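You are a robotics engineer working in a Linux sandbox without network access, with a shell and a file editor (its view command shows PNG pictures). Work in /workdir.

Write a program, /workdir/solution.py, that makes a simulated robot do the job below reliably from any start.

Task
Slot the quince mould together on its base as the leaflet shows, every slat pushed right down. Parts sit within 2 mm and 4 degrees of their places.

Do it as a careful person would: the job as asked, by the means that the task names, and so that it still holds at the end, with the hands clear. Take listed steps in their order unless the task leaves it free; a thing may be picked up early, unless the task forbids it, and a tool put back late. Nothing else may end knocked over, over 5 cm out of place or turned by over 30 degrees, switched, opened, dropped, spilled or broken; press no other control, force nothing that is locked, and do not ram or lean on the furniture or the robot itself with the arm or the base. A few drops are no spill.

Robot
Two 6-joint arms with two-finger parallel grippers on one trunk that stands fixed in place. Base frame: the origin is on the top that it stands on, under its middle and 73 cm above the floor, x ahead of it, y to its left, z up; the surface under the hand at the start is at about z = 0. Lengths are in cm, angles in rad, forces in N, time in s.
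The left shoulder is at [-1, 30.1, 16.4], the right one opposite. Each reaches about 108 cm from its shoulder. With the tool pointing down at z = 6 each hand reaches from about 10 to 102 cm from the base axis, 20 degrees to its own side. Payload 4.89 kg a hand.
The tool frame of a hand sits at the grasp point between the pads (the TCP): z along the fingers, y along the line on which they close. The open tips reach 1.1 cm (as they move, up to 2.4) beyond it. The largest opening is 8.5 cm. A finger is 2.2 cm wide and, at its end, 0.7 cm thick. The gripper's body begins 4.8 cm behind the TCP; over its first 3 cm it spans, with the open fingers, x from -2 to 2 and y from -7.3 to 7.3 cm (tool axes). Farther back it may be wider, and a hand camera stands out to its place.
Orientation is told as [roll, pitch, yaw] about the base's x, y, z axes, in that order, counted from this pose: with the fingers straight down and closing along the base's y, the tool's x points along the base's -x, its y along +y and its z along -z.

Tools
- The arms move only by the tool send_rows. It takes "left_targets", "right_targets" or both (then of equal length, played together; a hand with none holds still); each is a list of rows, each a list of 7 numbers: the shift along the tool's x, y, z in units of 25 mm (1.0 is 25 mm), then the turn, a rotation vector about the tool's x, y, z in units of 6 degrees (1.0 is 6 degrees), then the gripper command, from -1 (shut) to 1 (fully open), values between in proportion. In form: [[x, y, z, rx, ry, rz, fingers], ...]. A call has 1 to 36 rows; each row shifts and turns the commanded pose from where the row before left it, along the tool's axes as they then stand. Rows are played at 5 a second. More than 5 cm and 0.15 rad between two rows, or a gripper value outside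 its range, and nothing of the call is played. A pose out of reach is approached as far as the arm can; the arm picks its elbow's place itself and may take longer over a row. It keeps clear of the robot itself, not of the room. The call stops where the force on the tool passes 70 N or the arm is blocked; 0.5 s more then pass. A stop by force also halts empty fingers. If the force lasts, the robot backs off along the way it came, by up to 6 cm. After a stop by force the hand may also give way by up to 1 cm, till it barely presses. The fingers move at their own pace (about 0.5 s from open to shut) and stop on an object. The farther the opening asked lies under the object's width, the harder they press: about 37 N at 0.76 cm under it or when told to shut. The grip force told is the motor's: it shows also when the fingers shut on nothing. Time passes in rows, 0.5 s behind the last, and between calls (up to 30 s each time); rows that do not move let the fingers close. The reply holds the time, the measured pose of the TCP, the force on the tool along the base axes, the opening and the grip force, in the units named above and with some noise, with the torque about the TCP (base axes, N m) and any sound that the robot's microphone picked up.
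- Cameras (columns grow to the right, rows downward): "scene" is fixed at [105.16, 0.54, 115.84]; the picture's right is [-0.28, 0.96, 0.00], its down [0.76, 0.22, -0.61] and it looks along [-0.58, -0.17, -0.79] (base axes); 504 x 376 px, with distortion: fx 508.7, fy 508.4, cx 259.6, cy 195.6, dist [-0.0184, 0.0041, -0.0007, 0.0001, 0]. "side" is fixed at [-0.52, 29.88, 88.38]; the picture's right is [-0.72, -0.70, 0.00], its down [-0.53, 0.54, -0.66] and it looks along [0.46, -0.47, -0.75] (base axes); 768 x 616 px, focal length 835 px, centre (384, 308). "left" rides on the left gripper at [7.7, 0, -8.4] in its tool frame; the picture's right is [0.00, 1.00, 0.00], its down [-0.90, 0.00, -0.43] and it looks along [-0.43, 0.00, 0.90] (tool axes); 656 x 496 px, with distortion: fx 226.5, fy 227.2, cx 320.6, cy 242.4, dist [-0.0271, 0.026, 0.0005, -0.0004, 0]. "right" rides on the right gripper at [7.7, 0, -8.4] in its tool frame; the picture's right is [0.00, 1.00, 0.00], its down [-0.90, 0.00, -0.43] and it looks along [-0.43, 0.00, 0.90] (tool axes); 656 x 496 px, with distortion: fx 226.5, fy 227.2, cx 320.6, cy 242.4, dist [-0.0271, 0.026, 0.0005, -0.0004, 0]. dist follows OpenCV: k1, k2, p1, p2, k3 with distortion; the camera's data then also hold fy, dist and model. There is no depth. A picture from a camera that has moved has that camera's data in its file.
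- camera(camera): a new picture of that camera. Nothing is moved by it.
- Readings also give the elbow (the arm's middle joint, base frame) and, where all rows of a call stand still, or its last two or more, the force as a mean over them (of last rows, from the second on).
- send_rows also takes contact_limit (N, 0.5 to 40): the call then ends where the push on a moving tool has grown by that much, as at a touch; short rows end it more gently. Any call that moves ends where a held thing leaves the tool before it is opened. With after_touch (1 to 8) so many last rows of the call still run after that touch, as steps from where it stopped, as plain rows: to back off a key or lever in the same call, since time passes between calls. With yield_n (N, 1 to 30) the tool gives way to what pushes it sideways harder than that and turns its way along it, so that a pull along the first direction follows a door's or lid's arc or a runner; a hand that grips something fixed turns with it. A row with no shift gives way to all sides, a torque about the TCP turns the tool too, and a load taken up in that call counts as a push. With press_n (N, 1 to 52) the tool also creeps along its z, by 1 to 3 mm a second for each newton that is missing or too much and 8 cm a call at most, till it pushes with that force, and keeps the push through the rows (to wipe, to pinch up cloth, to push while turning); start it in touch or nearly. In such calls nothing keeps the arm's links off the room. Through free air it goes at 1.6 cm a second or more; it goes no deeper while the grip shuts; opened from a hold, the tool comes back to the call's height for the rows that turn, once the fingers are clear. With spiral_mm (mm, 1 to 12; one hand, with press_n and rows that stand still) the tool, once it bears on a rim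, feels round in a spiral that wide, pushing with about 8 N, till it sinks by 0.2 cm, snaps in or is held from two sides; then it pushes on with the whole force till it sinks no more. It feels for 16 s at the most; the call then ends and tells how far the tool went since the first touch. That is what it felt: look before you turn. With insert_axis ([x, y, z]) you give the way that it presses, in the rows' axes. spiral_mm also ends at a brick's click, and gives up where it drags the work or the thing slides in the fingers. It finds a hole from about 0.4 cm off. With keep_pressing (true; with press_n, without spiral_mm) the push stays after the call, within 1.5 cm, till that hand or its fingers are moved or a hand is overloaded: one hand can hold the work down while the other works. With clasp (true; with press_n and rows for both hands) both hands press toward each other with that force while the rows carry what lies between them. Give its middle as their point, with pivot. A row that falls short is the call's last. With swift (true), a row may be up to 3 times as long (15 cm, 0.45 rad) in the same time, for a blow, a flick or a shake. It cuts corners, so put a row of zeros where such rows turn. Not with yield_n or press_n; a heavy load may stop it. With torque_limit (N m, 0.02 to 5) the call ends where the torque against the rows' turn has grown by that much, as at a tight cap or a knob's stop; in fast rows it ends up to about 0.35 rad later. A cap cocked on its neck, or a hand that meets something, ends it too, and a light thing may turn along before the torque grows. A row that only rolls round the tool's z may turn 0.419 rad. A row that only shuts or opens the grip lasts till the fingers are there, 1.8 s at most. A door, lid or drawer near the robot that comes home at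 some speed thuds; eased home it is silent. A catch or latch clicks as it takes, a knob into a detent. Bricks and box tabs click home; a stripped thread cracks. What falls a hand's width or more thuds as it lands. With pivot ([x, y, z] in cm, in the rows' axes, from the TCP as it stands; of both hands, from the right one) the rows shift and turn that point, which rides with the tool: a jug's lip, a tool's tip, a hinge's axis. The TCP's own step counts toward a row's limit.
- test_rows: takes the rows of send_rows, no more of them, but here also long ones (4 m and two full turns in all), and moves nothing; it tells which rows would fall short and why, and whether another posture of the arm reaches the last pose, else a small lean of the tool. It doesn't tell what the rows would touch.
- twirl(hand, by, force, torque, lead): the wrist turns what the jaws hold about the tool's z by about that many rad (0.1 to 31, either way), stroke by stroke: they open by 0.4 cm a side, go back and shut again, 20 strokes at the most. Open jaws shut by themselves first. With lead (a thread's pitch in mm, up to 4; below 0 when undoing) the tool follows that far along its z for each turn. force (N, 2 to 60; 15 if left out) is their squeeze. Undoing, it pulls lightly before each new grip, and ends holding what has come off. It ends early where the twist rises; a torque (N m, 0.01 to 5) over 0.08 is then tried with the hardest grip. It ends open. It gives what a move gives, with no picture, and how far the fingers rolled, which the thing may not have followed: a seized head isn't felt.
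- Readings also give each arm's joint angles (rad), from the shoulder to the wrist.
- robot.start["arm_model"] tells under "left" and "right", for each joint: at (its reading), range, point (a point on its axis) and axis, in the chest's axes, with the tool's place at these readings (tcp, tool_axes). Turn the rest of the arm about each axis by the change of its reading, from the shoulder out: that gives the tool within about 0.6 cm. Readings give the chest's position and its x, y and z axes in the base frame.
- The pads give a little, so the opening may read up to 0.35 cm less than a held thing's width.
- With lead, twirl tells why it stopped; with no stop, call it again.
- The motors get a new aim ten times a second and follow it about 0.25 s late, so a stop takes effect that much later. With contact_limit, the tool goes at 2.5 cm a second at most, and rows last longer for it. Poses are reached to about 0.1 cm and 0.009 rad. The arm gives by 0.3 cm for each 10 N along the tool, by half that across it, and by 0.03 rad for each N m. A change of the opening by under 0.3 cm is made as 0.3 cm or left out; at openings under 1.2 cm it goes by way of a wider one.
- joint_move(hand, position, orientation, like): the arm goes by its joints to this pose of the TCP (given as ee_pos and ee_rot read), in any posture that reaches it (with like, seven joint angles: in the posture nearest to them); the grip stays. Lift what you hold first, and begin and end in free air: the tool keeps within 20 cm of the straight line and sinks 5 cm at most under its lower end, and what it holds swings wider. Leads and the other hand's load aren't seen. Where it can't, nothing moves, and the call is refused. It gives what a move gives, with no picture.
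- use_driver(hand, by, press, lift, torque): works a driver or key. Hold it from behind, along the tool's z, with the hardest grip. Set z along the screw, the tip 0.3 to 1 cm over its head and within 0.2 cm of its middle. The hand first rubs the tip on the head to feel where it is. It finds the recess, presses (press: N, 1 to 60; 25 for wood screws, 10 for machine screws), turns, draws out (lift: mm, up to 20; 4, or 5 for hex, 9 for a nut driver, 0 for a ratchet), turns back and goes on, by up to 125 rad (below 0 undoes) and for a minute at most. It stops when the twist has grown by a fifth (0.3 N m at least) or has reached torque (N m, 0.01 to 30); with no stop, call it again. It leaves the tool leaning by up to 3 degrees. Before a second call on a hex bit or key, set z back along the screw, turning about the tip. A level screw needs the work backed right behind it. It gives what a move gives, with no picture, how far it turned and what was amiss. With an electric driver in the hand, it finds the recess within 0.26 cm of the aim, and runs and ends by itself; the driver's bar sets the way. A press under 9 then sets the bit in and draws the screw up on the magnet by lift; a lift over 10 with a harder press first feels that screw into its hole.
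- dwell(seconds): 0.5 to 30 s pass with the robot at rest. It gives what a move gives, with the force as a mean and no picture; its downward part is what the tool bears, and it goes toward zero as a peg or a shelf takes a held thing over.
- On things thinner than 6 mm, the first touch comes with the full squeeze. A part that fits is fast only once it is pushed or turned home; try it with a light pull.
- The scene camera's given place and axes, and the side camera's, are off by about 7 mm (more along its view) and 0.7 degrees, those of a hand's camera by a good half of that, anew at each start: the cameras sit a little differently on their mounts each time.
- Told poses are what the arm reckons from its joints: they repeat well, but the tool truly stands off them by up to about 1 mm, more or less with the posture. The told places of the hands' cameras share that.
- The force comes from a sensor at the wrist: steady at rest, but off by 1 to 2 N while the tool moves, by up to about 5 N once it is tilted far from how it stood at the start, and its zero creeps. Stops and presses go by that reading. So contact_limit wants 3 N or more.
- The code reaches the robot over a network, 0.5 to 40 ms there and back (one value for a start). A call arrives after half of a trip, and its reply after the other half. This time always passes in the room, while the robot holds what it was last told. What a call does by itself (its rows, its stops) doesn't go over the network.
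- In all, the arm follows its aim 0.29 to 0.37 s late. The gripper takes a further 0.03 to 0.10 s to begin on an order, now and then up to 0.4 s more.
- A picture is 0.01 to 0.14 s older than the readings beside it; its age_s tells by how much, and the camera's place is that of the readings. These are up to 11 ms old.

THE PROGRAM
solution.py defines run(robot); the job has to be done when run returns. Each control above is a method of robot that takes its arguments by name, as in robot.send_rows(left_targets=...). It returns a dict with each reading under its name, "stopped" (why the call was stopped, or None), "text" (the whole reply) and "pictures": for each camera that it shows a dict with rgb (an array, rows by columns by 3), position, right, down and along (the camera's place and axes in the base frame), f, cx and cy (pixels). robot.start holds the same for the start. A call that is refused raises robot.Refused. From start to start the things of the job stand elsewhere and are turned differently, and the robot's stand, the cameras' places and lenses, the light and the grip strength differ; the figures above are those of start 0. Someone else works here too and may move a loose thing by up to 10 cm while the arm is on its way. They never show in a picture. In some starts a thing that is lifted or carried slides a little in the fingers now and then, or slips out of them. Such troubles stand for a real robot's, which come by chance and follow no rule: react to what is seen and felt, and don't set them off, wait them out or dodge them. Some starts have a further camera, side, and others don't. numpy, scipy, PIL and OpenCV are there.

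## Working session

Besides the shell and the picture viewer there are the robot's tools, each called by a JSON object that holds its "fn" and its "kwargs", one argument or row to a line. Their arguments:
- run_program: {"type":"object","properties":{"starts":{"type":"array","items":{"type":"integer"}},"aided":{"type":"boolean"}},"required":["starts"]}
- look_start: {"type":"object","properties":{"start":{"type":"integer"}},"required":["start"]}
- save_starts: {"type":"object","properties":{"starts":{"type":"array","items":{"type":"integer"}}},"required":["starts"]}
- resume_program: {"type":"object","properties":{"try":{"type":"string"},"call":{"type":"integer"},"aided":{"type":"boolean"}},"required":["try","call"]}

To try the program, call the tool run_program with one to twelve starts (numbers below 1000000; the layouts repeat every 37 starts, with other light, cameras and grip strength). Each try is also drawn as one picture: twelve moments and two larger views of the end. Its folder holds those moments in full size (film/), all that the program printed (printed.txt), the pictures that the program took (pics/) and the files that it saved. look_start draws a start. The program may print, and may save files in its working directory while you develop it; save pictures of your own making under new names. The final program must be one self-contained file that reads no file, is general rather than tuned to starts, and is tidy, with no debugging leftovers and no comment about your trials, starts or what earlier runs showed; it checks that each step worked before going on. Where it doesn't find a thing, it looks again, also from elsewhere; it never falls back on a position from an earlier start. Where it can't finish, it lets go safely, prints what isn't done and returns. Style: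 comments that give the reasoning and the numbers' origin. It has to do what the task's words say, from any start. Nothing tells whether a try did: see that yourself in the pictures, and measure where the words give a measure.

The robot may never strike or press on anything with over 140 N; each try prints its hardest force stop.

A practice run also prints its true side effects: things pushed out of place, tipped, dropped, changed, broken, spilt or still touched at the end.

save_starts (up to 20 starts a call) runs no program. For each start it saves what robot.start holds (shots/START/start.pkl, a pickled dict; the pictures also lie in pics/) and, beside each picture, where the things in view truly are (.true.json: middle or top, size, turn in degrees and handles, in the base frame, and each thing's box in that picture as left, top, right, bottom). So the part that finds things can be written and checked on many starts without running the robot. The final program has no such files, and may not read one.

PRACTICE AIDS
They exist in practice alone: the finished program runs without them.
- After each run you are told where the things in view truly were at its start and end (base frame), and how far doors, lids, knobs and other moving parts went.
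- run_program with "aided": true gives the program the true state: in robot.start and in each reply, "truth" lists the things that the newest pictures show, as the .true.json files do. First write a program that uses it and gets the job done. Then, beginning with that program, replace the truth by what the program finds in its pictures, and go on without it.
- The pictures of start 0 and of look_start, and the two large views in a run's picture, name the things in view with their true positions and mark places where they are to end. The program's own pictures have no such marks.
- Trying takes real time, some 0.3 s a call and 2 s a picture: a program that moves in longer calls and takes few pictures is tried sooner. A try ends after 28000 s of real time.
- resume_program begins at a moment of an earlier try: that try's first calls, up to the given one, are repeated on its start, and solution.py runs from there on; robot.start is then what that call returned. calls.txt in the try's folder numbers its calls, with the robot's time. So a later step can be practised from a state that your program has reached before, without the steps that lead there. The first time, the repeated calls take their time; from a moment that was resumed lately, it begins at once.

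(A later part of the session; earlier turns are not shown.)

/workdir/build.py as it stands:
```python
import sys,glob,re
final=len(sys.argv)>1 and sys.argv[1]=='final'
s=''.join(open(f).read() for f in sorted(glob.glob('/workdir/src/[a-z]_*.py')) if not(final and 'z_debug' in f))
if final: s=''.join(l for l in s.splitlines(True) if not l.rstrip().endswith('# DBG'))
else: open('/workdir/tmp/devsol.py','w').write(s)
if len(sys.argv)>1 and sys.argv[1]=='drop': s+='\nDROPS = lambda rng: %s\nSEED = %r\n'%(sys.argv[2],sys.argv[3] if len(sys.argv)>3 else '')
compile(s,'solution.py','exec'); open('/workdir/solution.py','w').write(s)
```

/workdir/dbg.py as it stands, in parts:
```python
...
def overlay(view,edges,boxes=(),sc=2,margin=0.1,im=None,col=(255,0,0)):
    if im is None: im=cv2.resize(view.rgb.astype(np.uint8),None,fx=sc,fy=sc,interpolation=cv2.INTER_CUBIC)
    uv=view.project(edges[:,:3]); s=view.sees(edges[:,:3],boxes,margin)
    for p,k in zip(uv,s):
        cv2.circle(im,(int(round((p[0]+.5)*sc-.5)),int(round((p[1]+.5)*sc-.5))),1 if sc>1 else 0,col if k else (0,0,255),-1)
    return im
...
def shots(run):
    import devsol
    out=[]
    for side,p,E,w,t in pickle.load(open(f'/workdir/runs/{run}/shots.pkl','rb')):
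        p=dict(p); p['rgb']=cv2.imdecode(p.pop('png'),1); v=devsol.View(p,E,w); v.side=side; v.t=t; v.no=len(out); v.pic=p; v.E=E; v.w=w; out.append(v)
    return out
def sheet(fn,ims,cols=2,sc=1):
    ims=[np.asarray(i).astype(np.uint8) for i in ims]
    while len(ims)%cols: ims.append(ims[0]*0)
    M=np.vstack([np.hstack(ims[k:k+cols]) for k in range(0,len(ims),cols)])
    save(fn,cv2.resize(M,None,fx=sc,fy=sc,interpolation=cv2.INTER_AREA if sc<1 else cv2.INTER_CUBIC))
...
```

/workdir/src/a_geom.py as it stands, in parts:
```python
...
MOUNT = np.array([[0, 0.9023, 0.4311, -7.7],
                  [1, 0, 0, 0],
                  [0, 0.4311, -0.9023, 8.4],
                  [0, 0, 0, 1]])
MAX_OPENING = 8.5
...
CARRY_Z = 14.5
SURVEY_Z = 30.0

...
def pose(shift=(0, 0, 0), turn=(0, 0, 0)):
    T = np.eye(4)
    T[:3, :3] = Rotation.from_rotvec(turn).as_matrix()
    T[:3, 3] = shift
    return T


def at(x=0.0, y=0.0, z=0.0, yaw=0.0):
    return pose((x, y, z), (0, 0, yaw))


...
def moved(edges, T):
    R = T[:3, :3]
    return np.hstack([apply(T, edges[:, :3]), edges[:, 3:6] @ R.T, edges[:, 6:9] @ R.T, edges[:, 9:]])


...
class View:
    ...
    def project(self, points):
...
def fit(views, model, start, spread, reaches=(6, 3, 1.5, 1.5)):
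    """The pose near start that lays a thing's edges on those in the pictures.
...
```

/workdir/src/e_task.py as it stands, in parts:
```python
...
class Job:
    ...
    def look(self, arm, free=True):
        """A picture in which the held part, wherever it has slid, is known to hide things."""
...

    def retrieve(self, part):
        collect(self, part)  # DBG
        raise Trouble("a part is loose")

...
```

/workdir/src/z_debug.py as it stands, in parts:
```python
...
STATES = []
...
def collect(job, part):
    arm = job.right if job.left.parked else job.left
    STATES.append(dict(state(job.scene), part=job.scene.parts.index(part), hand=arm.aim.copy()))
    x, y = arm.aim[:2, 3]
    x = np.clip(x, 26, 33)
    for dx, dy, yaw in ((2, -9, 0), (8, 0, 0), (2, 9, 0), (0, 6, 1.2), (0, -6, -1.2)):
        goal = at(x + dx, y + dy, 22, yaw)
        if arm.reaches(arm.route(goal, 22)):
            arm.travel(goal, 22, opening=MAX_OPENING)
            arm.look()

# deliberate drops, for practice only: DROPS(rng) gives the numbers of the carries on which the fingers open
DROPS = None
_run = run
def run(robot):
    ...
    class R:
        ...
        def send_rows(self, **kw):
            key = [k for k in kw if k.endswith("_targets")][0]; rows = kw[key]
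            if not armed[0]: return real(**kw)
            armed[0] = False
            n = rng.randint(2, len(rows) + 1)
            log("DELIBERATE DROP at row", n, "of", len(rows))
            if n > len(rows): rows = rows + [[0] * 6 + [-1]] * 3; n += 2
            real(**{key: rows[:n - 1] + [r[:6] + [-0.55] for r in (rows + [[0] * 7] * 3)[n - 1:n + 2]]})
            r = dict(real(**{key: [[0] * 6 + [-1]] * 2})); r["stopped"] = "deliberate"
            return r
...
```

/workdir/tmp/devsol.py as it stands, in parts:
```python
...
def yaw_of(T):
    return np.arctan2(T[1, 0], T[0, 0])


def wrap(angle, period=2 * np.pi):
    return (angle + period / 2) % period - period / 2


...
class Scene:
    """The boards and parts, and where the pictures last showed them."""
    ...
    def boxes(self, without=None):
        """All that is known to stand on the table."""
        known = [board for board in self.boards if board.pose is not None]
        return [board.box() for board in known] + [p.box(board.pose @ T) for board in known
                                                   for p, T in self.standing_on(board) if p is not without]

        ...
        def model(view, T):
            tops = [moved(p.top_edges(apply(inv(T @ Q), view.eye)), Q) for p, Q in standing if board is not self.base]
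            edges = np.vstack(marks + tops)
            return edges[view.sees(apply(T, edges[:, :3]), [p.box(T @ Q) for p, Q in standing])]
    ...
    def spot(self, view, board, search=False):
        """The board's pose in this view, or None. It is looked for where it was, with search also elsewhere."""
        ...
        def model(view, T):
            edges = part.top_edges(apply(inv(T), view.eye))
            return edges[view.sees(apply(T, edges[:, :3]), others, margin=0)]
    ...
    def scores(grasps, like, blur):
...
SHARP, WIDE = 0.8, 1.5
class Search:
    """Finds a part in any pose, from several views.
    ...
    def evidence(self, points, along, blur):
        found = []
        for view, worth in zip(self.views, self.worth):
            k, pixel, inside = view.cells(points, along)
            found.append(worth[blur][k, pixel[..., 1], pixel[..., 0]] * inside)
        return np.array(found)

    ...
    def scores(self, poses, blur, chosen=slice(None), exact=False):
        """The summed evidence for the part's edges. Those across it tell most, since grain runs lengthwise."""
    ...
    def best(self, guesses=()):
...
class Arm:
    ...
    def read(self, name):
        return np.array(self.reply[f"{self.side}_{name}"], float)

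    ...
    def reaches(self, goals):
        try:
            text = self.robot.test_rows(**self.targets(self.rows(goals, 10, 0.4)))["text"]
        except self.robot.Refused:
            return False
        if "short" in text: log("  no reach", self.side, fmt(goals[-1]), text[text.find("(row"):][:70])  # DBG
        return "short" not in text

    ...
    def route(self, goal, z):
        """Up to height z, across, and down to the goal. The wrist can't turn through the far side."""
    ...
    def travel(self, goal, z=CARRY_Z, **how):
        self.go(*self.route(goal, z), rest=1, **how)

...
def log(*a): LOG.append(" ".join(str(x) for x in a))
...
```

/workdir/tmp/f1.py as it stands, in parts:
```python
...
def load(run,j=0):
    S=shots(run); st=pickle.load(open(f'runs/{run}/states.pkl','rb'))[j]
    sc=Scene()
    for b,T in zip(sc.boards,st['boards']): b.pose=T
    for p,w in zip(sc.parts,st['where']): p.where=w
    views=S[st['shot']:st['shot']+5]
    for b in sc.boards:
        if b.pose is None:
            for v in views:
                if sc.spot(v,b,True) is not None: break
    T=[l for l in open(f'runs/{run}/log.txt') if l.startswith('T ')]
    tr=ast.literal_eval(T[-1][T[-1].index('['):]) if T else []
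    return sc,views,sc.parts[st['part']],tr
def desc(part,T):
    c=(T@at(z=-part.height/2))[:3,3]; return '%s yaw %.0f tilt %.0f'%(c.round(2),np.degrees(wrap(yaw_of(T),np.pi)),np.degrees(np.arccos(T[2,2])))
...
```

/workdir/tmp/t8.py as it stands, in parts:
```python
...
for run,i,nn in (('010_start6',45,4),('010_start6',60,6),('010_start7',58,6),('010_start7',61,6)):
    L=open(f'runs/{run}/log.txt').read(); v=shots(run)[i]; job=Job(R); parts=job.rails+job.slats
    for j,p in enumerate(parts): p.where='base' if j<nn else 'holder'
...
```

```bash
cd /workdir && cat > tmp/f3.py <<'E'
from f1 import *
def true_pose(s,sc,part,tr):
    kind=' '.join(part.name.split()[-2:]); known=[b[0][:3,3] for b in sc.boxes(without=part)]
    c=[q for q in tr if q[0]==kind]
    if not c: return None
    q=max(c,key=lambda q:min(norm(k-q[1]) for k in known))
    Ts=np.array([at(*q[1],np.radians(q[2]))@pose(turn=(sg*np.radians(q[3]),0,0))@at(z=part.height/2) for sg in (1,-1)]+[at(*q[1],np.radians(q[2]))@pose(turn=(0,sg*np.radians(q[3]),0))@at(z=part.height/2) for sg in (1,-1)])
    return Ts[s.scores(Ts,WIDE,exact=True).argmax()],q
def crop(s,i,T,sc=3,w=170,h=130):
    v=s.views[i]; e=moved(s.model(v,T),T)
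    im=cv2.resize((255*(v.rgb/255)**0.7).astype(np.uint8),None,fx=sc,fy=sc,interpolation=cv2.INTER_CUBIC)
    ev=s.evidence(e[:,:3],e[:,3:6],SHARP)[i]
    for p,x in zip(v.project(e[:,:3]),ev):
        cv2.circle(im,(int(round((p[0]+.5)*sc-.5)),int(round((p[1]+.5)*sc-.5))),1,(0,0,255) if x==0 else (0,255,0) if x>0 else (255,0,0),-1)
    c=v.project((T@at(z=-2))[:3,3])*sc
    return cv2.getRectSubPix(im,(w*sc,h*sc),tuple(map(float,c)))
if __name__=='__main__':
  ims=[]
  for run in sys.argv[1:]:
    sc,views,part,tr=load(run); s=Search(sc,views,part)
    T,q=true_pose(s,sc,part,tr); T2=fit(views,s.model,T,[0.5,0.5,0.5,0.2,0.1,0.1],(2.5,1.5)).pose
    print(run,q,desc(part,T2),s.scores(np.array([T,T2]),SHARP,exact=True))
    ims+=[crop(s,i,T) for i in (0,2,3)]
  sheet('tmp/a.png',ims,3,1)
E
python3 tmp/f3.py 012_start18 012_start21 012_start32 012_start36
```

```text
012_start18 ('middle rail', [27.8, -11.8, 4.9], 85.0, 2) [ 27.82 -11.84   4.8 ] yaw 85 tilt 1 [0.028 0.055]
012_start21 ('end slat', [32.5, -28.1, 3.1], -3.0, 0) [ 32.5  -28.25   3.01] yaw -3 tilt 1 [-0.004  0.09 ]
012_start32 ('thin slat', [26.1, -12.9, 6.7], -50.0, 39) [ 26.03 -13.     6.51] yaw -50 tilt 39 [-0.004  0.127]
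012_start36 ('middle rail', [32.0, 14.2, 2.8], 0.0, 69) [32.02 14.19  2.75] yaw -0 tilt 70 [0.082 0.093]
```

View /workdir/tmp/a.png

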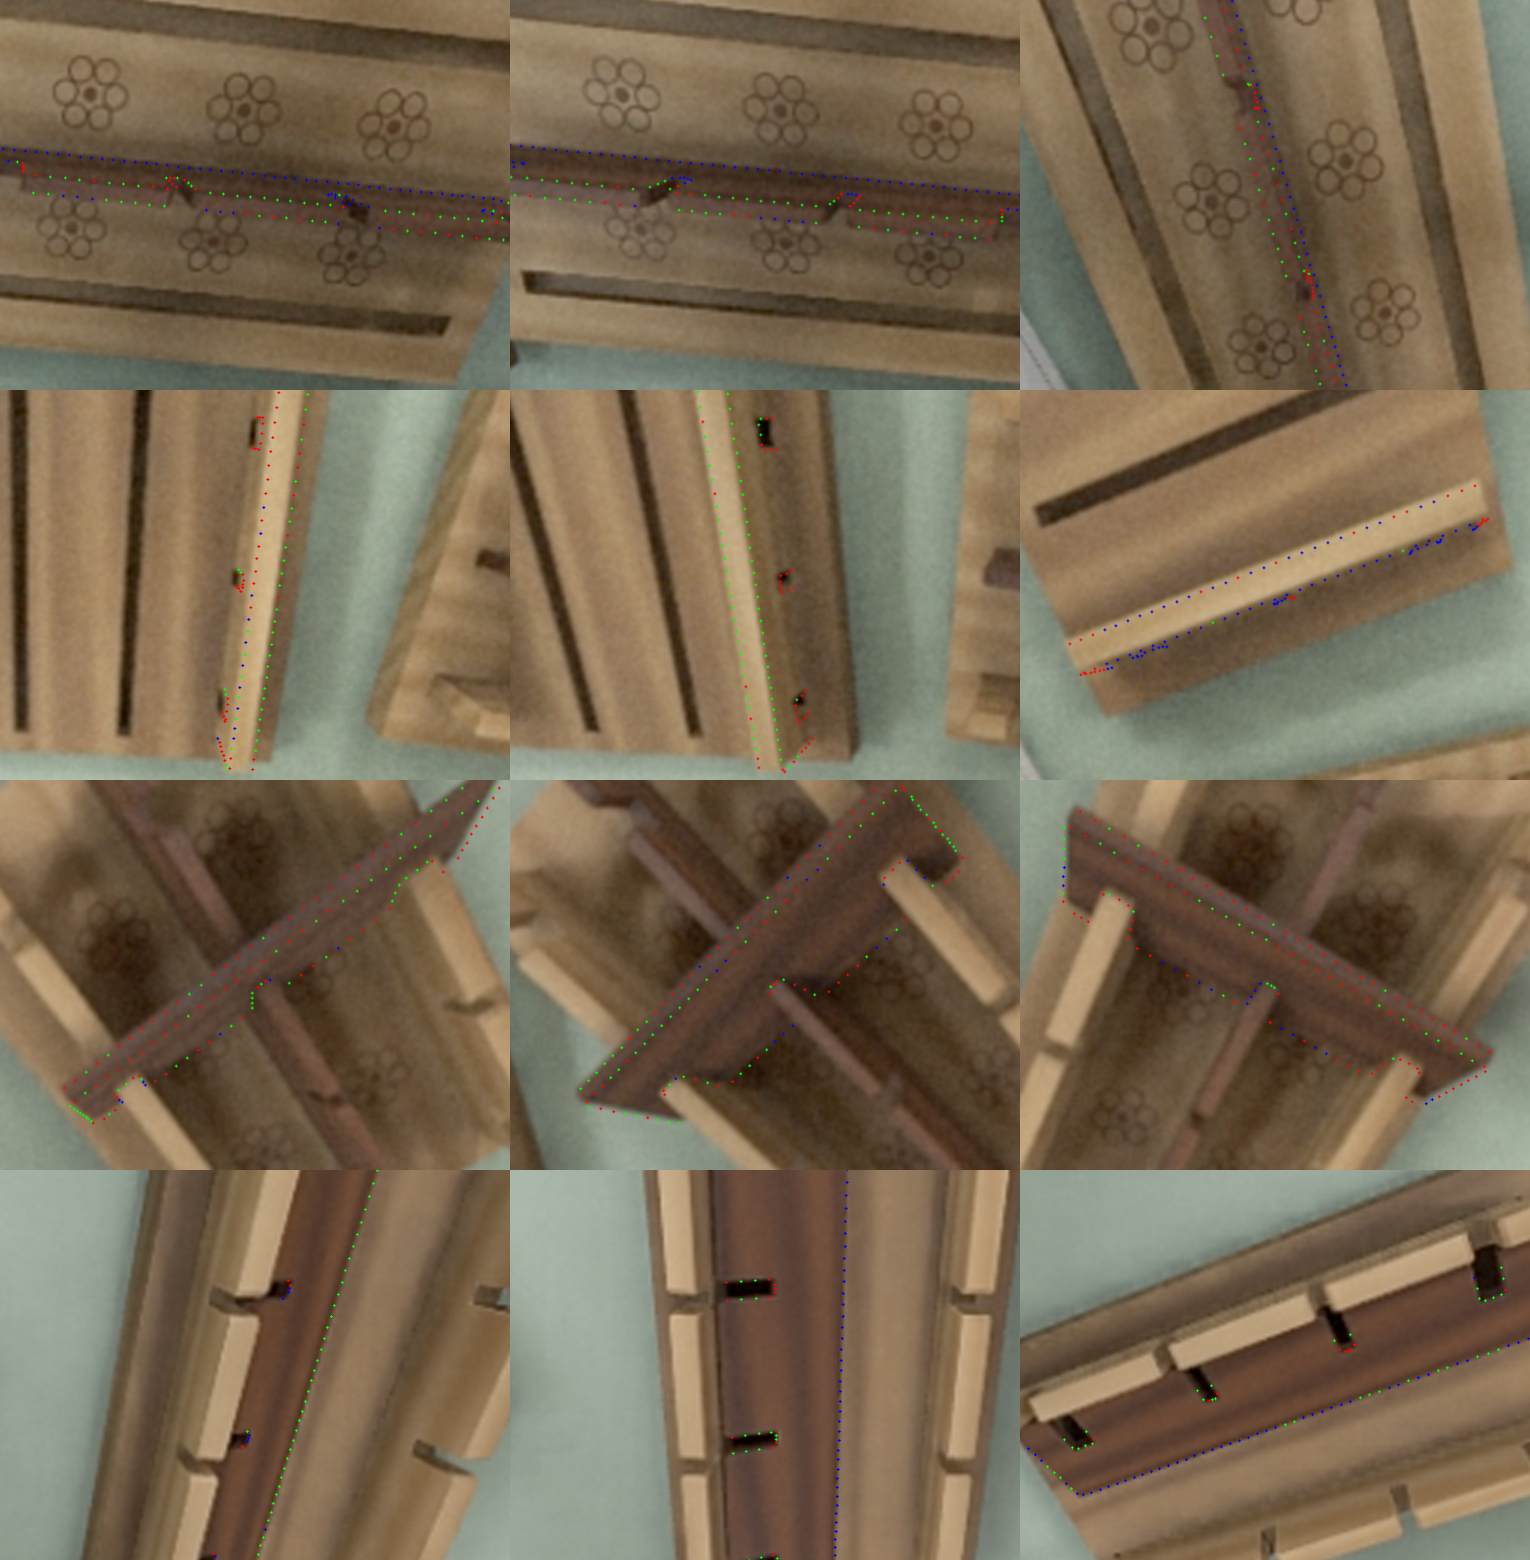

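```bash
cd /workdir && python3 - <<'E'
s=open('/workdir/src/e_task.py').read()
s=s.replace('''    def retrieve(self, part):''','''    def views_round(self, arm, centre):
        """Pictures of a spot from six sides, with the fingers opened out of the camera's way."""
        views = []
        for dx, dy, yaw in ((-7, -10, 0), (6, -5, 1.4), (-3, -3, 0.7), (-3, 3, -0.7), (6, 5, -1.4), (-7, 10, 0)):
            goal = at(centre[0] + dx, centre[1] + dy, SEARCH_Z, yaw) @ at(-MOUNT[0, 3])
            if arm.reaches(arm.route(goal, SEARCH_Z)):
                arm.travel(goal, SEARCH_Z, opening=MAX_OPENING)
                views.append(arm.look())
        return views

    def retrieve(self, part):''')
open('/workdir/src/e_task.py','w').write(s)
s=open('/workdir/src/a_geom.py').read()
s=s.replace("SURVEY_Z = 30.0","SEARCH_Z = 17.0\nSURVEY_Z = 30.0")
open('/workdir/src/a_geom.py','w').write(s)
s=open('/workdir/src/z_debug.py').read()
old=s[s.index("    x, y = arm.aim[:2, 3]\n"):s.index("\n# deliberate")]
s=s.replace(old,"    STATES[-1]['n'] = len(job.views_round(arm, arm.aim[:2, 3].copy()))\n")
s=s.replace("n = rng.randint(2, len(rows) + 1)","n = min(rng.randint(4, 11), len(rows) + 1)")
open('/workdir/src/z_debug.py','w').write(s)
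s=open('/workdir/tmp/f1.py').read()
s=s.replace("st['shot']+5]","st['shot']+st.get('n',5)]")
open('/workdir/tmp/f1.py','w').write(s)
E
python3 build.py drop "[rng.randrange(7)]" b
```

```text
(no output)
```

{"fn": "run_program", "kwargs": {
  "starts": [0,1,2,3,4,5,6,7,8,9,10,11],
  "aided": true
}}

```text
start 0: the program ran to its end; ended at 83 s after 60 calls; force stops 0; side effects: none; picture: runs/013_start0/film.png
truly, at the start (base frame, cm): mould base middle [35.1, -8.9, 1.3], turned -87.0 degrees; side rail middle [32.6, 21.2, 3.4], turned 0.0 degrees; middle rail middle [32.6, 16.4, 3.4], turned 0.0 degrees; side rail middle [32.6, 11.6, 3.4], turned 0.0 degrees; end slat middle [34.3, -29.6, 3.1], turned 0.0 degrees; thin slat middle [34.4, -34.4, 3.1], turned 0.0 degrees; thin slat middle [34.4, -39.2, 3.1], turned 0.0 degrees; end slat middle [34.4, -44.0, 3.1], turned 0.0 degrees; mould leaflet middle [55.5, -10.0, 13.3], turned -90.0 degrees; rail holder middle [32.6, 16.4, 0.9], turned -90.0 degrees; slat holder middle [34.4, -36.8, 0.9], turned -90.0 degrees
truly, at the end (base frame, cm): mould base middle [35.1, -8.9, 1.3], turned -87.0 degrees; side rail middle [32.6, 21.2, 3.4], turned 0.0 degrees; middle rail middle [31.9, 4.9, 4.6], turned -21.0 degrees; side rail middle [32.6, 11.6, 3.4], turned 0.0 degrees; end slat middle [34.3, -29.6, 3.1], turned 0.0 degrees; thin slat middle [34.4, -34.4, 3.1], turned 0.0 degrees; thin slat middle [34.4, -39.2, 3.1], turned 0.0 degrees; end slat middle [34.4, -44.0, 3.1], turned 0.0 degrees; rail holder middle [32.6, 16.4, 0.9], turned -90.0 degrees; mould leaflet middle [55.5, -10.0, 13.3], turned -90.0 degrees; slat holder middle [34.4, -36.8, 0.9], turned -90.0 degrees
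Not done: a part is loose

start 1: the program ran to its end; ended at 149 s after 110 calls; force stops 0; side effects: none; picture: runs/013_start1/film.png
truly, at the start (base frame, cm): mould base middle [34.0, -6.6, 1.3], turned -82.0 degrees; side rail middle [32.6, 21.2, 3.4], turned 0.0 degrees; middle rail middle [32.6, 16.4, 3.4], turned 0.0 degrees; side rail middle [32.6, 11.6, 3.4], turned 0.0 degrees; end slat middle [32.4, -28.1, 3.1], turned 11.0 degrees; thin slat middle [33.3, -32.8, 3.1], turned 11.0 degrees; thin slat middle [34.2, -37.5, 3.1], turned 11.0 degrees; end slat middle [35.1, -42.3, 3.1], turned 11.0 degrees; mould leaflet middle [56.2, -12.1, 13.3], turned -91.0 degrees; slat holder middle [33.8, -35.2, 0.9], turned -79.0 degrees; spinner crank middle [105.0, 7.6, 20.9], turned to -0.0 degrees (shut 0.0, open 360.0); rail holder middle [32.6, 16.4, 0.9], turned -90.0 degrees; spinner lid middle [105.0, 3.2, 15.7], turned to -0.0 degrees (shut 0.0, open 100.0)
truly, at the end (base frame, cm): mould base middle [34.0, -6.6, 1.3], turned -82.0 degrees; side rail middle [33.9, 14.8, 4.4], turned -20.0 degrees; middle rail middle [33.9, -6.5, 4.5], turned -82.0 degrees; side rail middle [28.4, -7.3, 4.5], turned -82.0 degrees; end slat middle [32.4, -28.1, 3.1], turned 11.0 degrees; thin slat middle [33.3, -32.8, 3.1], turned 11.0 degrees; thin slat middle [34.2, -37.5, 3.1], turned 11.0 degrees; end slat middle [35.1, -42.3, 3.1], turned 11.0 degrees; rail holder middle [32.6, 16.5, 0.9], turned -90.0 degrees; mould leaflet middle [56.2, -12.1, 13.3], turned -91.0 degrees; slat holder middle [33.8, -35.2, 0.9], turned -79.0 degrees
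truly, parts that move: spinner crank turns from 0 (shut) to 360 (open) degrees: -0 at the start, -0 to -0 on the way, -0 at the end; spinner lid turns from 0 (shut) to 100 (open) degrees: -0 at the start, -0 to -0 on the way, -0 at the end
Not done: a part is loose

start 2: the program ran to its end; ended at 234 s after 172 calls; force stops 0; side effects: none; picture: runs/013_start2/film.png
truly, at the start (base frame, cm): mould base middle [34.3, -6.3, 1.3], turned -89.0 degrees; side rail middle [32.6, 21.2, 3.4], turned 0.0 degrees; middle rail middle [32.6, 16.4, 3.4], turned 0.0 degrees; side rail middle [32.6, 11.6, 3.4], turned 0.0 degrees; end slat middle [33.4, -27.7, 3.1], turned -10.0 degrees; thin slat middle [32.6, -32.4, 3.1], turned -10.0 degrees; thin slat middle [31.8, -37.2, 3.1], turned -10.0 degrees; end slat middle [31.0, -41.9, 3.1], turned -10.0 degrees; mould leaflet middle [55.7, -9.3, 13.3], turned -90.0 degrees; slat holder middle [32.2, -34.8, 0.9], turned -100.0 degrees; spinner crank middle [105.0, 7.6, 20.9], turned to -0.0 degrees (shut 0.0, open 360.0); rail holder middle [32.6, 16.4, 0.9], turned -90.0 degrees; spinner lid middle [105.0, 3.2, 15.7], turned to -0.0 degrees (shut 0.0, open 100.0); spinner basket middle [105.0, 3.0, 8.2], turned to 0.0 degrees (shut 0.0, open 360.0); salad spinner middle [105.0, 2.2, 9.5], turned 180.0 degrees
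truly, at the end (base frame, cm): mould base middle [34.3, -6.2, 1.3], turned -89.0 degrees; side rail middle [39.9, -6.1, 4.5], turned -89.0 degrees; middle rail middle [34.3, -6.2, 4.5], turned -89.0 degrees; side rail middle [28.7, -6.3, 4.5], turned -89.0 degrees; end slat middle [33.4, -27.7, 3.1], turned -10.0 degrees; thin slat middle [34.2, -3.1, 4.9], turned 1.0 degrees; thin slat middle [34.5, -15.6, 4.9], turned 1.0 degrees; end slat middle [31.0, -41.9, 3.1], turned -10.0 degrees; mould leaflet middle [55.7, -9.3, 13.3], turned -90.0 degrees; rail holder middle [32.6, 16.4, 0.9], turned -90.0 degrees; slat holder middle [32.2, -34.8, 0.9], turned -100.0 degrees
truly, parts that move: spinner crank turns from 0 (shut) to 360 (open) degrees: -0 at the start, -0 to -0 on the way, -0 at the end; spinner lid turns from 0 (shut) to 100 (open) degrees: -0 at the start, -0 to -0 on the way, -0 at the end; spinner basket turns from 0 (shut) to 360 (open) degrees: 0 at the start, 0 to 0 on the way, 0 at the end
Not done: a part is loose

start 3: the program ran to its end; ended at 301 s after 220 calls; force stops 0; side effects: none; picture: runs/013_start3/film.png
truly, at the start (base frame, cm): mould base middle [33.7, -8.5, 1.3], turned 69.0 degrees; side rail middle [37.1, 21.4, 3.4], turned 1.0 degrees; middle rail middle [37.2, 16.6, 3.4], turned 1.0 degrees; side rail middle [37.4, 11.8, 3.4], turned 1.0 degrees; end slat middle [37.1, -28.6, 3.1], turned 3.0 degrees; thin slat middle [37.4, -33.4, 3.1], turned 3.0 degrees; thin slat middle [37.6, -38.1, 3.1], turned 3.0 degrees; end slat middle [37.9, -42.9, 3.1], turned 3.0 degrees; mould leaflet middle [61.3, -8.5, 13.3], turned -89.0 degrees; slat holder middle [37.5, -35.7, 0.9], turned -87.0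 degrees; rail holder middle [37.2, 16.6, 0.9], turned -89.0 degrees
truly, at the end (base frame, cm): mould base middle [33.7, -8.6, 1.3], turned 69.0 degrees; side rail middle [28.4, -6.6, 4.5], turned 69.0 degrees; middle rail middle [33.6, -8.6, 4.5], turned 69.0 degrees; side rail middle [38.9, -10.6, 4.5], turned 69.0 degrees; end slat middle [30.2, -17.3, 4.9], turned -21.0 degrees; thin slat middle [32.5, -11.5, 4.9], turned -21.0 degrees; thin slat middle [34.7, -5.7, 4.9], turned -21.0 degrees; end slat middle [37.1, -11.9, 7.6], turned -12.0 degrees; rail holder middle [37.2, 16.6, 0.9], turned -89.0 degrees; mould leaflet middle [61.3, -8.5, 13.3], turned -89.0 degrees; slat holder middle [37.5, -35.8, 0.9], turned -86.0 degrees
Not done: a part is loose

start 4: the program ran to its end; ended at 248 s after 187 calls; force stops 0; side effects: none; picture: runs/013_start4/film.png
truly, at the start (base frame, cm): mould base middle [28.5, -5.3, 1.3], turned -17.0 degrees; side rail middle [32.6, 21.2, 3.4], turned 0.0 degrees; middle rail middle [32.6, 16.4, 3.4], turned 0.0 degrees; side rail middle [32.6, 11.6, 3.4], turned 0.0 degrees; end slat middle [34.7, -29.0, 3.1], turned 3.0 degrees; thin slat middle [35.0, -33.8, 3.1], turned 3.0 degrees; thin slat middle [35.2, -38.6, 3.1], turned 3.0 degrees; end slat middle [35.5, -43.4, 3.1], turned 3.0 degrees; mould leaflet middle [55.9, -12.0, 13.3], turned -89.0 degrees; slat holder middle [35.1, -36.2, 0.9], turned -87.0 degrees; rail holder middle [32.6, 16.4, 0.9], turned -90.0 degrees
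truly, at the end (base frame, cm): mould base middle [28.4, -5.3, 1.3], turned -17.0 degrees; side rail middle [30.1, 0.0, 4.5], turned -17.0 degrees; middle rail middle [28.5, -5.3, 4.5], turned -17.0 degrees; side rail middle [26.9, -10.7, 4.5], turned -17.0 degrees; end slat middle [34.6, -31.8, 2.3], turned -2.0 degrees; thin slat middle [25.5, -4.4, 4.9], turned 73.0 degrees; thin slat middle [31.5, -6.2, 4.9], turned 73.0 degrees; end slat middle [35.5, -43.4, 3.1], turned 3.0 degrees; mould leaflet middle [55.9, -12.0, 13.3], turned -89.0 degrees; slat holder middle [35.1, -36.2, 0.9], turned -87.0 degrees; rail holder middle [32.6, 16.4, 0.9], turned -90.0 degrees
Not done: a part is loose

start 5: the program ran to its end; ended at 253 s after 191 calls; force stops 0; side effects: none; picture: runs/013_start5/film.png
truly, at the start (base frame, cm): mould base middle [34.2, -10.3, 1.3], turned -104.0 degrees; side rail middle [37.6, 21.2, 3.4], turned 0.0 degrees; middle rail middle [37.6, 16.4, 3.4], turned 0.0 degrees; side rail middle [37.6, 11.6, 3.4], turned 0.0 degrees; end slat middle [38.7, -30.2, 3.1], turned -2.0 degrees; thin slat middle [38.5, -35.0, 3.1], turned -2.0 degrees; thin slat middle [38.3, -39.8, 3.1], turned -2.0 degrees; end slat middle [38.1, -44.6, 3.1], turned -2.0 degrees; mould leaflet middle [60.5, -10.0, 13.3], turned -90.0 degrees; rail holder middle [37.6, 16.4, 0.9], turned -90.0 degrees; slat holder middle [38.4, -37.4, 0.9], turned -92.0 degrees
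truly, at the end (base frame, cm): mould base middle [34.2, -10.3, 1.3], turned -104.0 degrees; side rail middle [28.8, -9.0, 4.5], turned 76.0 degrees; middle rail middle [34.2, -10.4, 4.5], turned 76.0 degrees; side rail middle [39.6, -11.7, 4.5], turned 76.0 degrees; end slat middle [34.4, -25.5, 2.3], turned -3.0 degrees; thin slat middle [33.4, -13.3, 4.9], turned -14.0 degrees; thin slat middle [34.9, -7.4, 4.9], turned -14.0 degrees; end slat middle [38.1, -44.7, 3.1], turned -2.0 degrees; mould leaflet middle [60.5, -10.0, 13.3], turned -90.0 degrees; rail holder middle [37.6, 16.4, 0.9], turned -90.0 degrees; slat holder middle [38.4, -37.5, 0.9], turned -92.0 degrees
Not done: a part is loose

start 6: the program ran to its end; ended at 227 s after 168 calls; force stops 0; side effects: none; picture: runs/013_start6/film.png
truly, at the start (base frame, cm): mould base middle [27.8, -9.1, 1.3], turned -124.0 degrees; side rail middle [32.6, 21.2, 3.4], turned 0.0 degrees; middle rail middle [32.6, 16.4, 3.4], turned 0.0 degrees; side rail middle [32.6, 11.6, 3.4], turned 0.0 degrees; end slat middle [32.7, -29.1, 3.1], turned -1.0 degrees; thin slat middle [32.6, -33.9, 3.1], turned -1.0 degrees; thin slat middle [32.5, -38.7, 3.1], turned -1.0 degrees; end slat middle [32.4, -43.5, 3.1], turned -1.0 degrees; mould leaflet middle [55.5, -20.7, 13.3], turned -89.0 degrees; slat holder middle [32.6, -36.3, 0.9], turned -91.0 degrees; rail holder middle [32.6, 16.4, 0.9], turned -90.0 degrees
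truly, at the end (base frame, cm): mould base middle [27.8, -9.1, 1.3], turned -124.0 degrees; side rail middle [23.2, -5.9, 4.5], turned 56.0 degrees; middle rail middle [27.8, -9.1, 4.5], turned 56.0 degrees; side rail middle [32.4, -12.3, 4.5], turned 55.0 degrees; end slat middle [32.7, -29.1, 3.1], turned -1.0 degrees; thin slat middle [26.1, -11.7, 4.9], turned -35.0 degrees; thin slat middle [32.0, -40.7, 2.1], turned -1.0 degrees; end slat middle [32.4, -43.5, 3.1], turned -2.0 degrees; mould leaflet middle [55.5, -20.7, 13.3], turned -89.0 degrees; slat holder middle [32.6, -36.3, 0.9], turned -91.0 degrees; rail holder middle [32.6, 16.4, 0.9], turned -90.0 degrees
Not done: a part is loose

start 7: the program ran to its end; ended at 239 s after 172 calls; force stops 0; side effects: none; picture: runs/013_start7/film.png
truly, at the start (base frame, cm): mould base middle [33.4, -7.2, 1.3], turned -98.0 degrees; side rail middle [32.6, 21.2, 3.4], turned 0.0 degrees; middle rail middle [32.6, 16.4, 3.4], turned 0.0 degrees; side rail middle [32.6, 11.6, 3.4], turned 0.0 degrees; end slat middle [34.5, -29.5, 3.1], turned 4.0 degrees; thin slat middle [34.8, -34.3, 3.1], turned 4.0 degrees; thin slat middle [35.2, -39.1, 3.1], turned 4.0 degrees; end slat middle [35.5, -43.8, 3.1], turned 4.0 degrees; mould leaflet middle [56.3, -8.7, 13.3], turned -91.0 degrees; slat holder middle [35.0, -36.7, 0.9], turned -86.0 degrees; rail holder middle [32.6, 16.4, 0.9], turned -90.0 degrees
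truly, at the end (base frame, cm): mould base middle [33.4, -7.3, 1.3], turned -98.0 degrees; side rail middle [27.9, -6.5, 4.5], turned 82.0 degrees; middle rail middle [33.4, -7.3, 4.5], turned 82.0 degrees; side rail middle [39.0, -8.0, 4.5], turned 83.0 degrees; end slat middle [34.5, -29.5, 3.1], turned 4.0 degrees; thin slat middle [33.0, -10.3, 4.9], turned -8.0 degrees; thin slat middle [34.5, -10.0, 7.4], turned -3.0 degrees; end slat middle [35.5, -43.8, 3.1], turned 4.0 degrees; rail holder middle [32.6, 16.4, 0.9], turned -90.0 degrees; mould leaflet middle [56.3, -8.7, 13.3], turned -91.0 degrees
Not done: a part is loose

start 8: the program ran to its end; ended at 188 s after 143 calls; force stops 0; side effects: none; picture: runs/013_start8/film.png
truly, at the start (base frame, cm): mould base middle [24.2, -9.1, 1.3], turned -127.0 degrees; side rail middle [27.3, 21.1, 3.4], turned 1.0 degrees; middle rail middle [27.3, 16.3, 3.4], turned 1.0 degrees; side rail middle [27.4, 11.5, 3.4], turned 1.0 degrees; end slat middle [27.6, -29.1, 3.1], turned -2.0 degrees; thin slat middle [27.5, -33.9, 3.1], turned -2.0 degrees; thin slat middle [27.3, -38.7, 3.1], turned -2.0 degrees; end slat middle [27.2, -43.5, 3.1], turned -2.0 degrees; mould leaflet middle [51.4, -9.9, 13.3], turned -91.0 degrees; rail holder middle [27.3, 16.3, 0.9], turned -89.0 degrees; slat holder middle [27.4, -36.3, 0.9], turned -92.0 degrees
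truly, at the end (base frame, cm): mould base middle [24.2, -9.2, 1.3], turned -128.0 degrees; side rail middle [19.7, -5.8, 4.5], turned 52.0 degrees; middle rail middle [24.2, -9.2, 4.5], turned 52.0 degrees; side rail middle [28.2, -12.3, 4.5], turned 52.0 degrees; end slat middle [27.6, -29.2, 3.1], turned -2.0 degrees; thin slat middle [27.2, -21.1, 4.4], turned -40.0 degrees; thin slat middle [27.3, -38.7, 3.1], turned -2.0 degrees; end slat middle [27.2, -43.5, 3.1], turned -2.0 degrees; rail holder middle [27.3, 16.3, 0.9], turned -89.0 degrees; mould leaflet middle [51.4, -9.9, 13.3], turned -91.0 degrees; slat holder middle [27.4, -36.4, 0.9], turned -92.0 degrees
Not done: a part is loose

start 9: the program ran to its end; ended at 157 s after 120 calls; force stops 0; side effects: none; picture: runs/013_start9/film.png
truly, at the start (base frame, cm): mould base middle [37.0, -7.6, 1.3], turned -107.0 degrees; side rail middle [37.6, 21.2, 3.4], turned 0.0 degrees; middle rail middle [37.6, 16.4, 3.4], turned 0.0 degrees; side rail middle [37.6, 11.6, 3.4], turned 0.0 degrees; end slat middle [38.8, -29.9, 3.1], turned 0.0 degrees; thin slat middle [38.8, -34.7, 3.1], turned 0.0 degrees; thin slat middle [38.9, -39.5, 3.1], turned 0.0 degrees; end slat middle [38.9, -44.3, 3.1], turned 0.0 degrees; mould leaflet middle [61.4, -10.0, 13.3], turned -91.0 degrees; rail holder middle [37.6, 16.4, 0.9], turned -90.0 degrees; slat holder middle [38.8, -37.1, 0.9], turned -90.0 degrees
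truly, at the end (base frame, cm): mould base middle [37.0, -7.6, 1.3], turned -107.0 degrees; side rail middle [36.3, 10.9, 2.7], turned 20.0 degrees; middle rail middle [37.0, -7.7, 4.5], turned 73.0 degrees; side rail middle [42.4, -9.3, 4.5], turned 73.0 degrees; end slat middle [38.8, -29.9, 3.1], turned 0.0 degrees; thin slat middle [38.8, -34.7, 3.1], turned 0.0 degrees; thin slat middle [38.9, -39.5, 3.1], turned 0.0 degrees; end slat middle [38.9, -44.3, 3.1], turned 0.0 degrees; rail holder middle [37.6, 16.3, 0.9], turned -90.0 degrees; slat holder middle [38.8, -37.1, 0.9], turned -90.0 degrees; mould leaflet middle [61.4, -10.0, 13.3], turned -91.0 degrees
Not done: a part is loose

start 10: the program ran to its end; ended at 192 s after 140 calls; force stops 0; side effects: none; picture: runs/013_start10/film.png
truly, at the start (base frame, cm): mould base middle [22.9, -11.6, 1.3], turned -91.0 degrees; side rail middle [22.6, 21.2, 3.4], turned 0.0 degrees; middle rail middle [22.6, 16.4, 3.4], turned 0.0 degrees; side rail middle [22.6, 11.6, 3.4], turned 0.0 degrees; end slat middle [24.0, -29.8, 3.1], turned 0.0 degrees; thin slat middle [24.0, -34.6, 3.1], turned 0.0 degrees; thin slat middle [24.0, -39.4, 3.1], turned 0.0 degrees; end slat middle [24.0, -44.2, 3.1], turned 0.0 degrees; mould leaflet middle [46.1, -13.7, 13.3], turned -91.0 degrees; rail holder middle [22.6, 16.4, 0.9], turned -90.0 degrees; spinner lid middle [95.0, 3.2, 15.7], turned to -0.0 degrees (shut 0.0, open 100.0)
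truly, at the end (base frame, cm): mould base middle [22.9, -11.6, 1.3], turned -91.0 degrees; side rail middle [28.5, -11.7, 4.5], turned 89.0 degrees; middle rail middle [22.9, -11.7, 4.5], turned 89.0 degrees; side rail middle [17.2, -11.6, 4.5], turned 89.0 degrees; end slat middle [24.0, -29.8, 3.1], turned 0.0 degrees; thin slat middle [22.9, -8.7, 6.7], turned -1.0 degrees; thin slat middle [24.0, -39.4, 3.1], turned 0.0 degrees; end slat middle [24.0, -44.2, 3.1], turned 0.0 degrees; rail holder middle [22.6, 16.4, 0.9], turned -90.0 degrees; mould leaflet middle [46.1, -13.7, 13.3], turned -91.0 degrees; slat holder middle [24.0, -37.0, 0.9], turned -90.0 degrees
truly, parts that move: spinner lid turns from 0 (shut) to 100 (open) degrees: -0 at the start, -0 to -0 on the way, -0 at the end
Not done: a part is loose

start 11: the program ran to its end; ended at 83 s after 60 calls; force stops 0; side effects: none; picture: runs/013_start11/film.png
truly, at the start (base frame, cm): mould base middle [31.3, -8.4, 1.3], turned 103.0 degrees; side rail middle [32.6, 21.2, 3.4], turned 0.0 degrees; middle rail middle [32.6, 16.4, 3.4], turned 0.0 degrees; side rail middle [32.6, 11.6, 3.4], turned 0.0 degrees; end slat middle [32.2, -29.6, 3.1], turned -15.0 degrees; thin slat middle [31.0, -34.3, 3.1], turned -15.0 degrees; thin slat middle [29.8, -38.9, 3.1], turned -15.0 degrees; end slat middle [28.6, -43.6, 3.1], turned -15.0 degrees; mould leaflet middle [55.8, -15.4, 13.3], turned -90.0 degrees; slat holder middle [30.4, -36.6, 0.9], turned -105.0 degrees; rail holder middle [32.6, 16.4, 0.9], turned -90.0 degrees
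truly, at the end (base frame, cm): mould base middle [31.3, -8.4, 1.3], turned 103.0 degrees; side rail middle [32.6, 21.2, 3.4], turned 0.0 degrees; middle rail middle [33.9, -0.6, 2.9], turned -56.0 degrees; side rail middle [32.6, 11.6, 3.4], turned 0.0 degrees; end slat middle [32.2, -29.6, 3.1], turned -15.0 degrees; thin slat middle [31.0, -34.3, 3.1], turned -15.0 degrees; thin slat middle [29.8, -38.9, 3.1], turned -15.0 degrees; end slat middle [28.6, -43.6, 3.1], turned -15.0 degrees; rail holder middle [32.6, 16.4, 0.9], turned -90.0 degrees; mould leaflet middle [55.8, -15.4, 13.3], turned -90.0 degrees; slat holder middle [30.4, -36.6, 0.9], turned -105.0 degrees
Not done: a part is loose
```

```bash
cd /workdir && python3 build.py && cat > tmp/f1.py <<'E'
import sys,re,time,ast; sys.path.insert(0,'/workdir'); sys.path.insert(0,'/workdir/tmp')
from dbg import *
import devsol as D
from devsol import *
def load(run,j=0):
    S=shots(run); st=pickle.load(open(f'runs/{run}/states.pkl','rb'))[j]
    sc=Scene()
    for b,T in zip(sc.boards,st['boards']): b.pose=T
    for p,w in zip(sc.parts,st['where']): p.where=w
    views=S[st['shot']:st['shot']+st.get('n',5)]
    for b in sc.boards:
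        if b.pose is None:
            for v in views:
                if sc.spot(v,b,True) is not None: break
    T=[l for l in open(f'runs/{run}/log.txt') if l.startswith('T ') and int(l.split()[1])==views[-1].no]
    tr=ast.literal_eval(T[-1][T[-1].index('['):]) if T else []
    return sc,views,sc.parts[st['part']],tr
def centre(part,T): return (T@at(z=-part.height/2))[:3,3]
def desc(part,T):
    return '%s yaw %.0f tilt %.0f'%(centre(part,T).round(2),np.degrees(wrap(yaw_of(T),np.pi)),np.degrees(np.arccos(T[2,2])))
def truth_of(sc,part,tr):
    kind=' '.join(part.name.split()[-2:]); known=[b[0][:3,3] for b in sc.boxes(without=part)]
    c=[q for q in tr if q[0]==kind]
    return max(c,key=lambda q:min(norm(k-q[1]) for k in known)) if c else None
def one(run):
    cv2.setNumThreads(1)
    sc,views,part,tr=load(run); t=time.time()
    s=Search(sc,views,part); T,score=s.best(); c=centre(part,T); q=truth_of(sc,part,tr)
    P,Q=s.all; far=[x for p,x in zip(P,Q) if norm(centre(part,p)-c)>0.5 or p[:3,2]@T[:3,2]<0.9]
    ok=q and norm(c-q[1])<0.35 and abs(np.degrees(np.arccos(T[2,2]))-q[3])<6
    v=views[2]
    return ('ok  ' if ok else 'BAD ')+f"{run} {len(views)}v {desc(part,T)} score {score:.3f} next {max(far+[-1]):.3f} hits {len(Q)-len(far)} {q} {time.time()-t:.0f}s", overlay(v,moved(s.model(v,T),T),sc=1)[:330]
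if __name__=='__main__':
    import multiprocessing as mp
    R=mp.Pool(2).map(one,sys.argv[1:],1)
    for l,_ in R: print(l)
    sheet('tmp/a.png',[r[1] for r in R],3,0.8)
E
OMP_NUM_THREADS=1 python3 tmp/f1.py $(cd runs; ls -d 013_*)
```

```text
ok  013_start0 6v [31.96  4.93  4.55] yaw -22 tilt 90 score 0.184 next -1.000 hits 25 ('middle rail', [31.9, 4.9, 4.6], -21.0, 90) 9s
ok  013_start1 6v [33.98 14.82  4.35] yaw -20 tilt 1 score 0.128 next 0.071 hits 9 ('side rail', [33.9, 14.8, 4.4], -20.0, 0) 9s
ok  013_start10 6v [22.85 -8.76  6.71] yaw -1 tilt 35 score 0.156 next 0.085 hits 5 ('thin slat', [22.9, -8.7, 6.7], -1.0, 35) 8s
ok  013_start11 6v [33.88 -0.64  2.87] yaw -56 tilt 90 score 0.179 next 0.057 hits 13 ('middle rail', [33.9, -0.6, 2.9], -56.0, 90) 10s
ok  013_start2 6v [ 34.43 -15.5    4.82] yaw 1 tilt 11 score 0.132 next 0.101 hits 4 ('thin slat', [34.5, -15.6, 4.9], 1.0, 11) 8s
ok  013_start3 6v [ 37.15 -12.01   7.59] yaw -12 tilt 91 score 0.220 next 0.089 hits 6 ('end slat', [37.1, -11.9, 7.6], -12.0, 90) 8s
ok  013_start4 6v [ 34.51 -31.87   2.35] yaw -3 tilt 90 score 0.205 next 0.075 hits 14 ('end slat', [34.6, -31.8, 2.3], -2.0, 90) 8s
ok  013_start5 6v [ 34.56 -25.47   2.27] yaw -3 tilt 62 score 0.176 next 0.071 hits 12 ('end slat', [34.4, -25.5, 2.3], -3.0, 61) 8s
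BAD 013_start6 6v [ 51.42 -37.99   8.93] yaw 3 tilt 89 score 0.042 next 0.040 hits 8 ('thin slat', [32.0, -40.7, 2.1], -1.0, 90) 7s
ok  013_start7 6v [34.38 -9.94  7.34] yaw -3 tilt 90 score 0.154 next 0.045 hits 6 ('thin slat', [34.5, -10.0, 7.4], -3.0, 90) 8s
ok  013_start8 6v [ 27.19 -21.24   4.36] yaw -40 tilt 90 score 0.185 next 0.070 hits 2 ('thin slat', [27.2, -21.1, 4.4], -40.0, 90) 8s
ok  013_start9 6v [36.26 10.84  2.72] yaw 20 tilt 80 score 0.232 next 0.093 hits 20 ('side rail', [36.3, 10.9, 2.7], 20.0, 80) 9s
```

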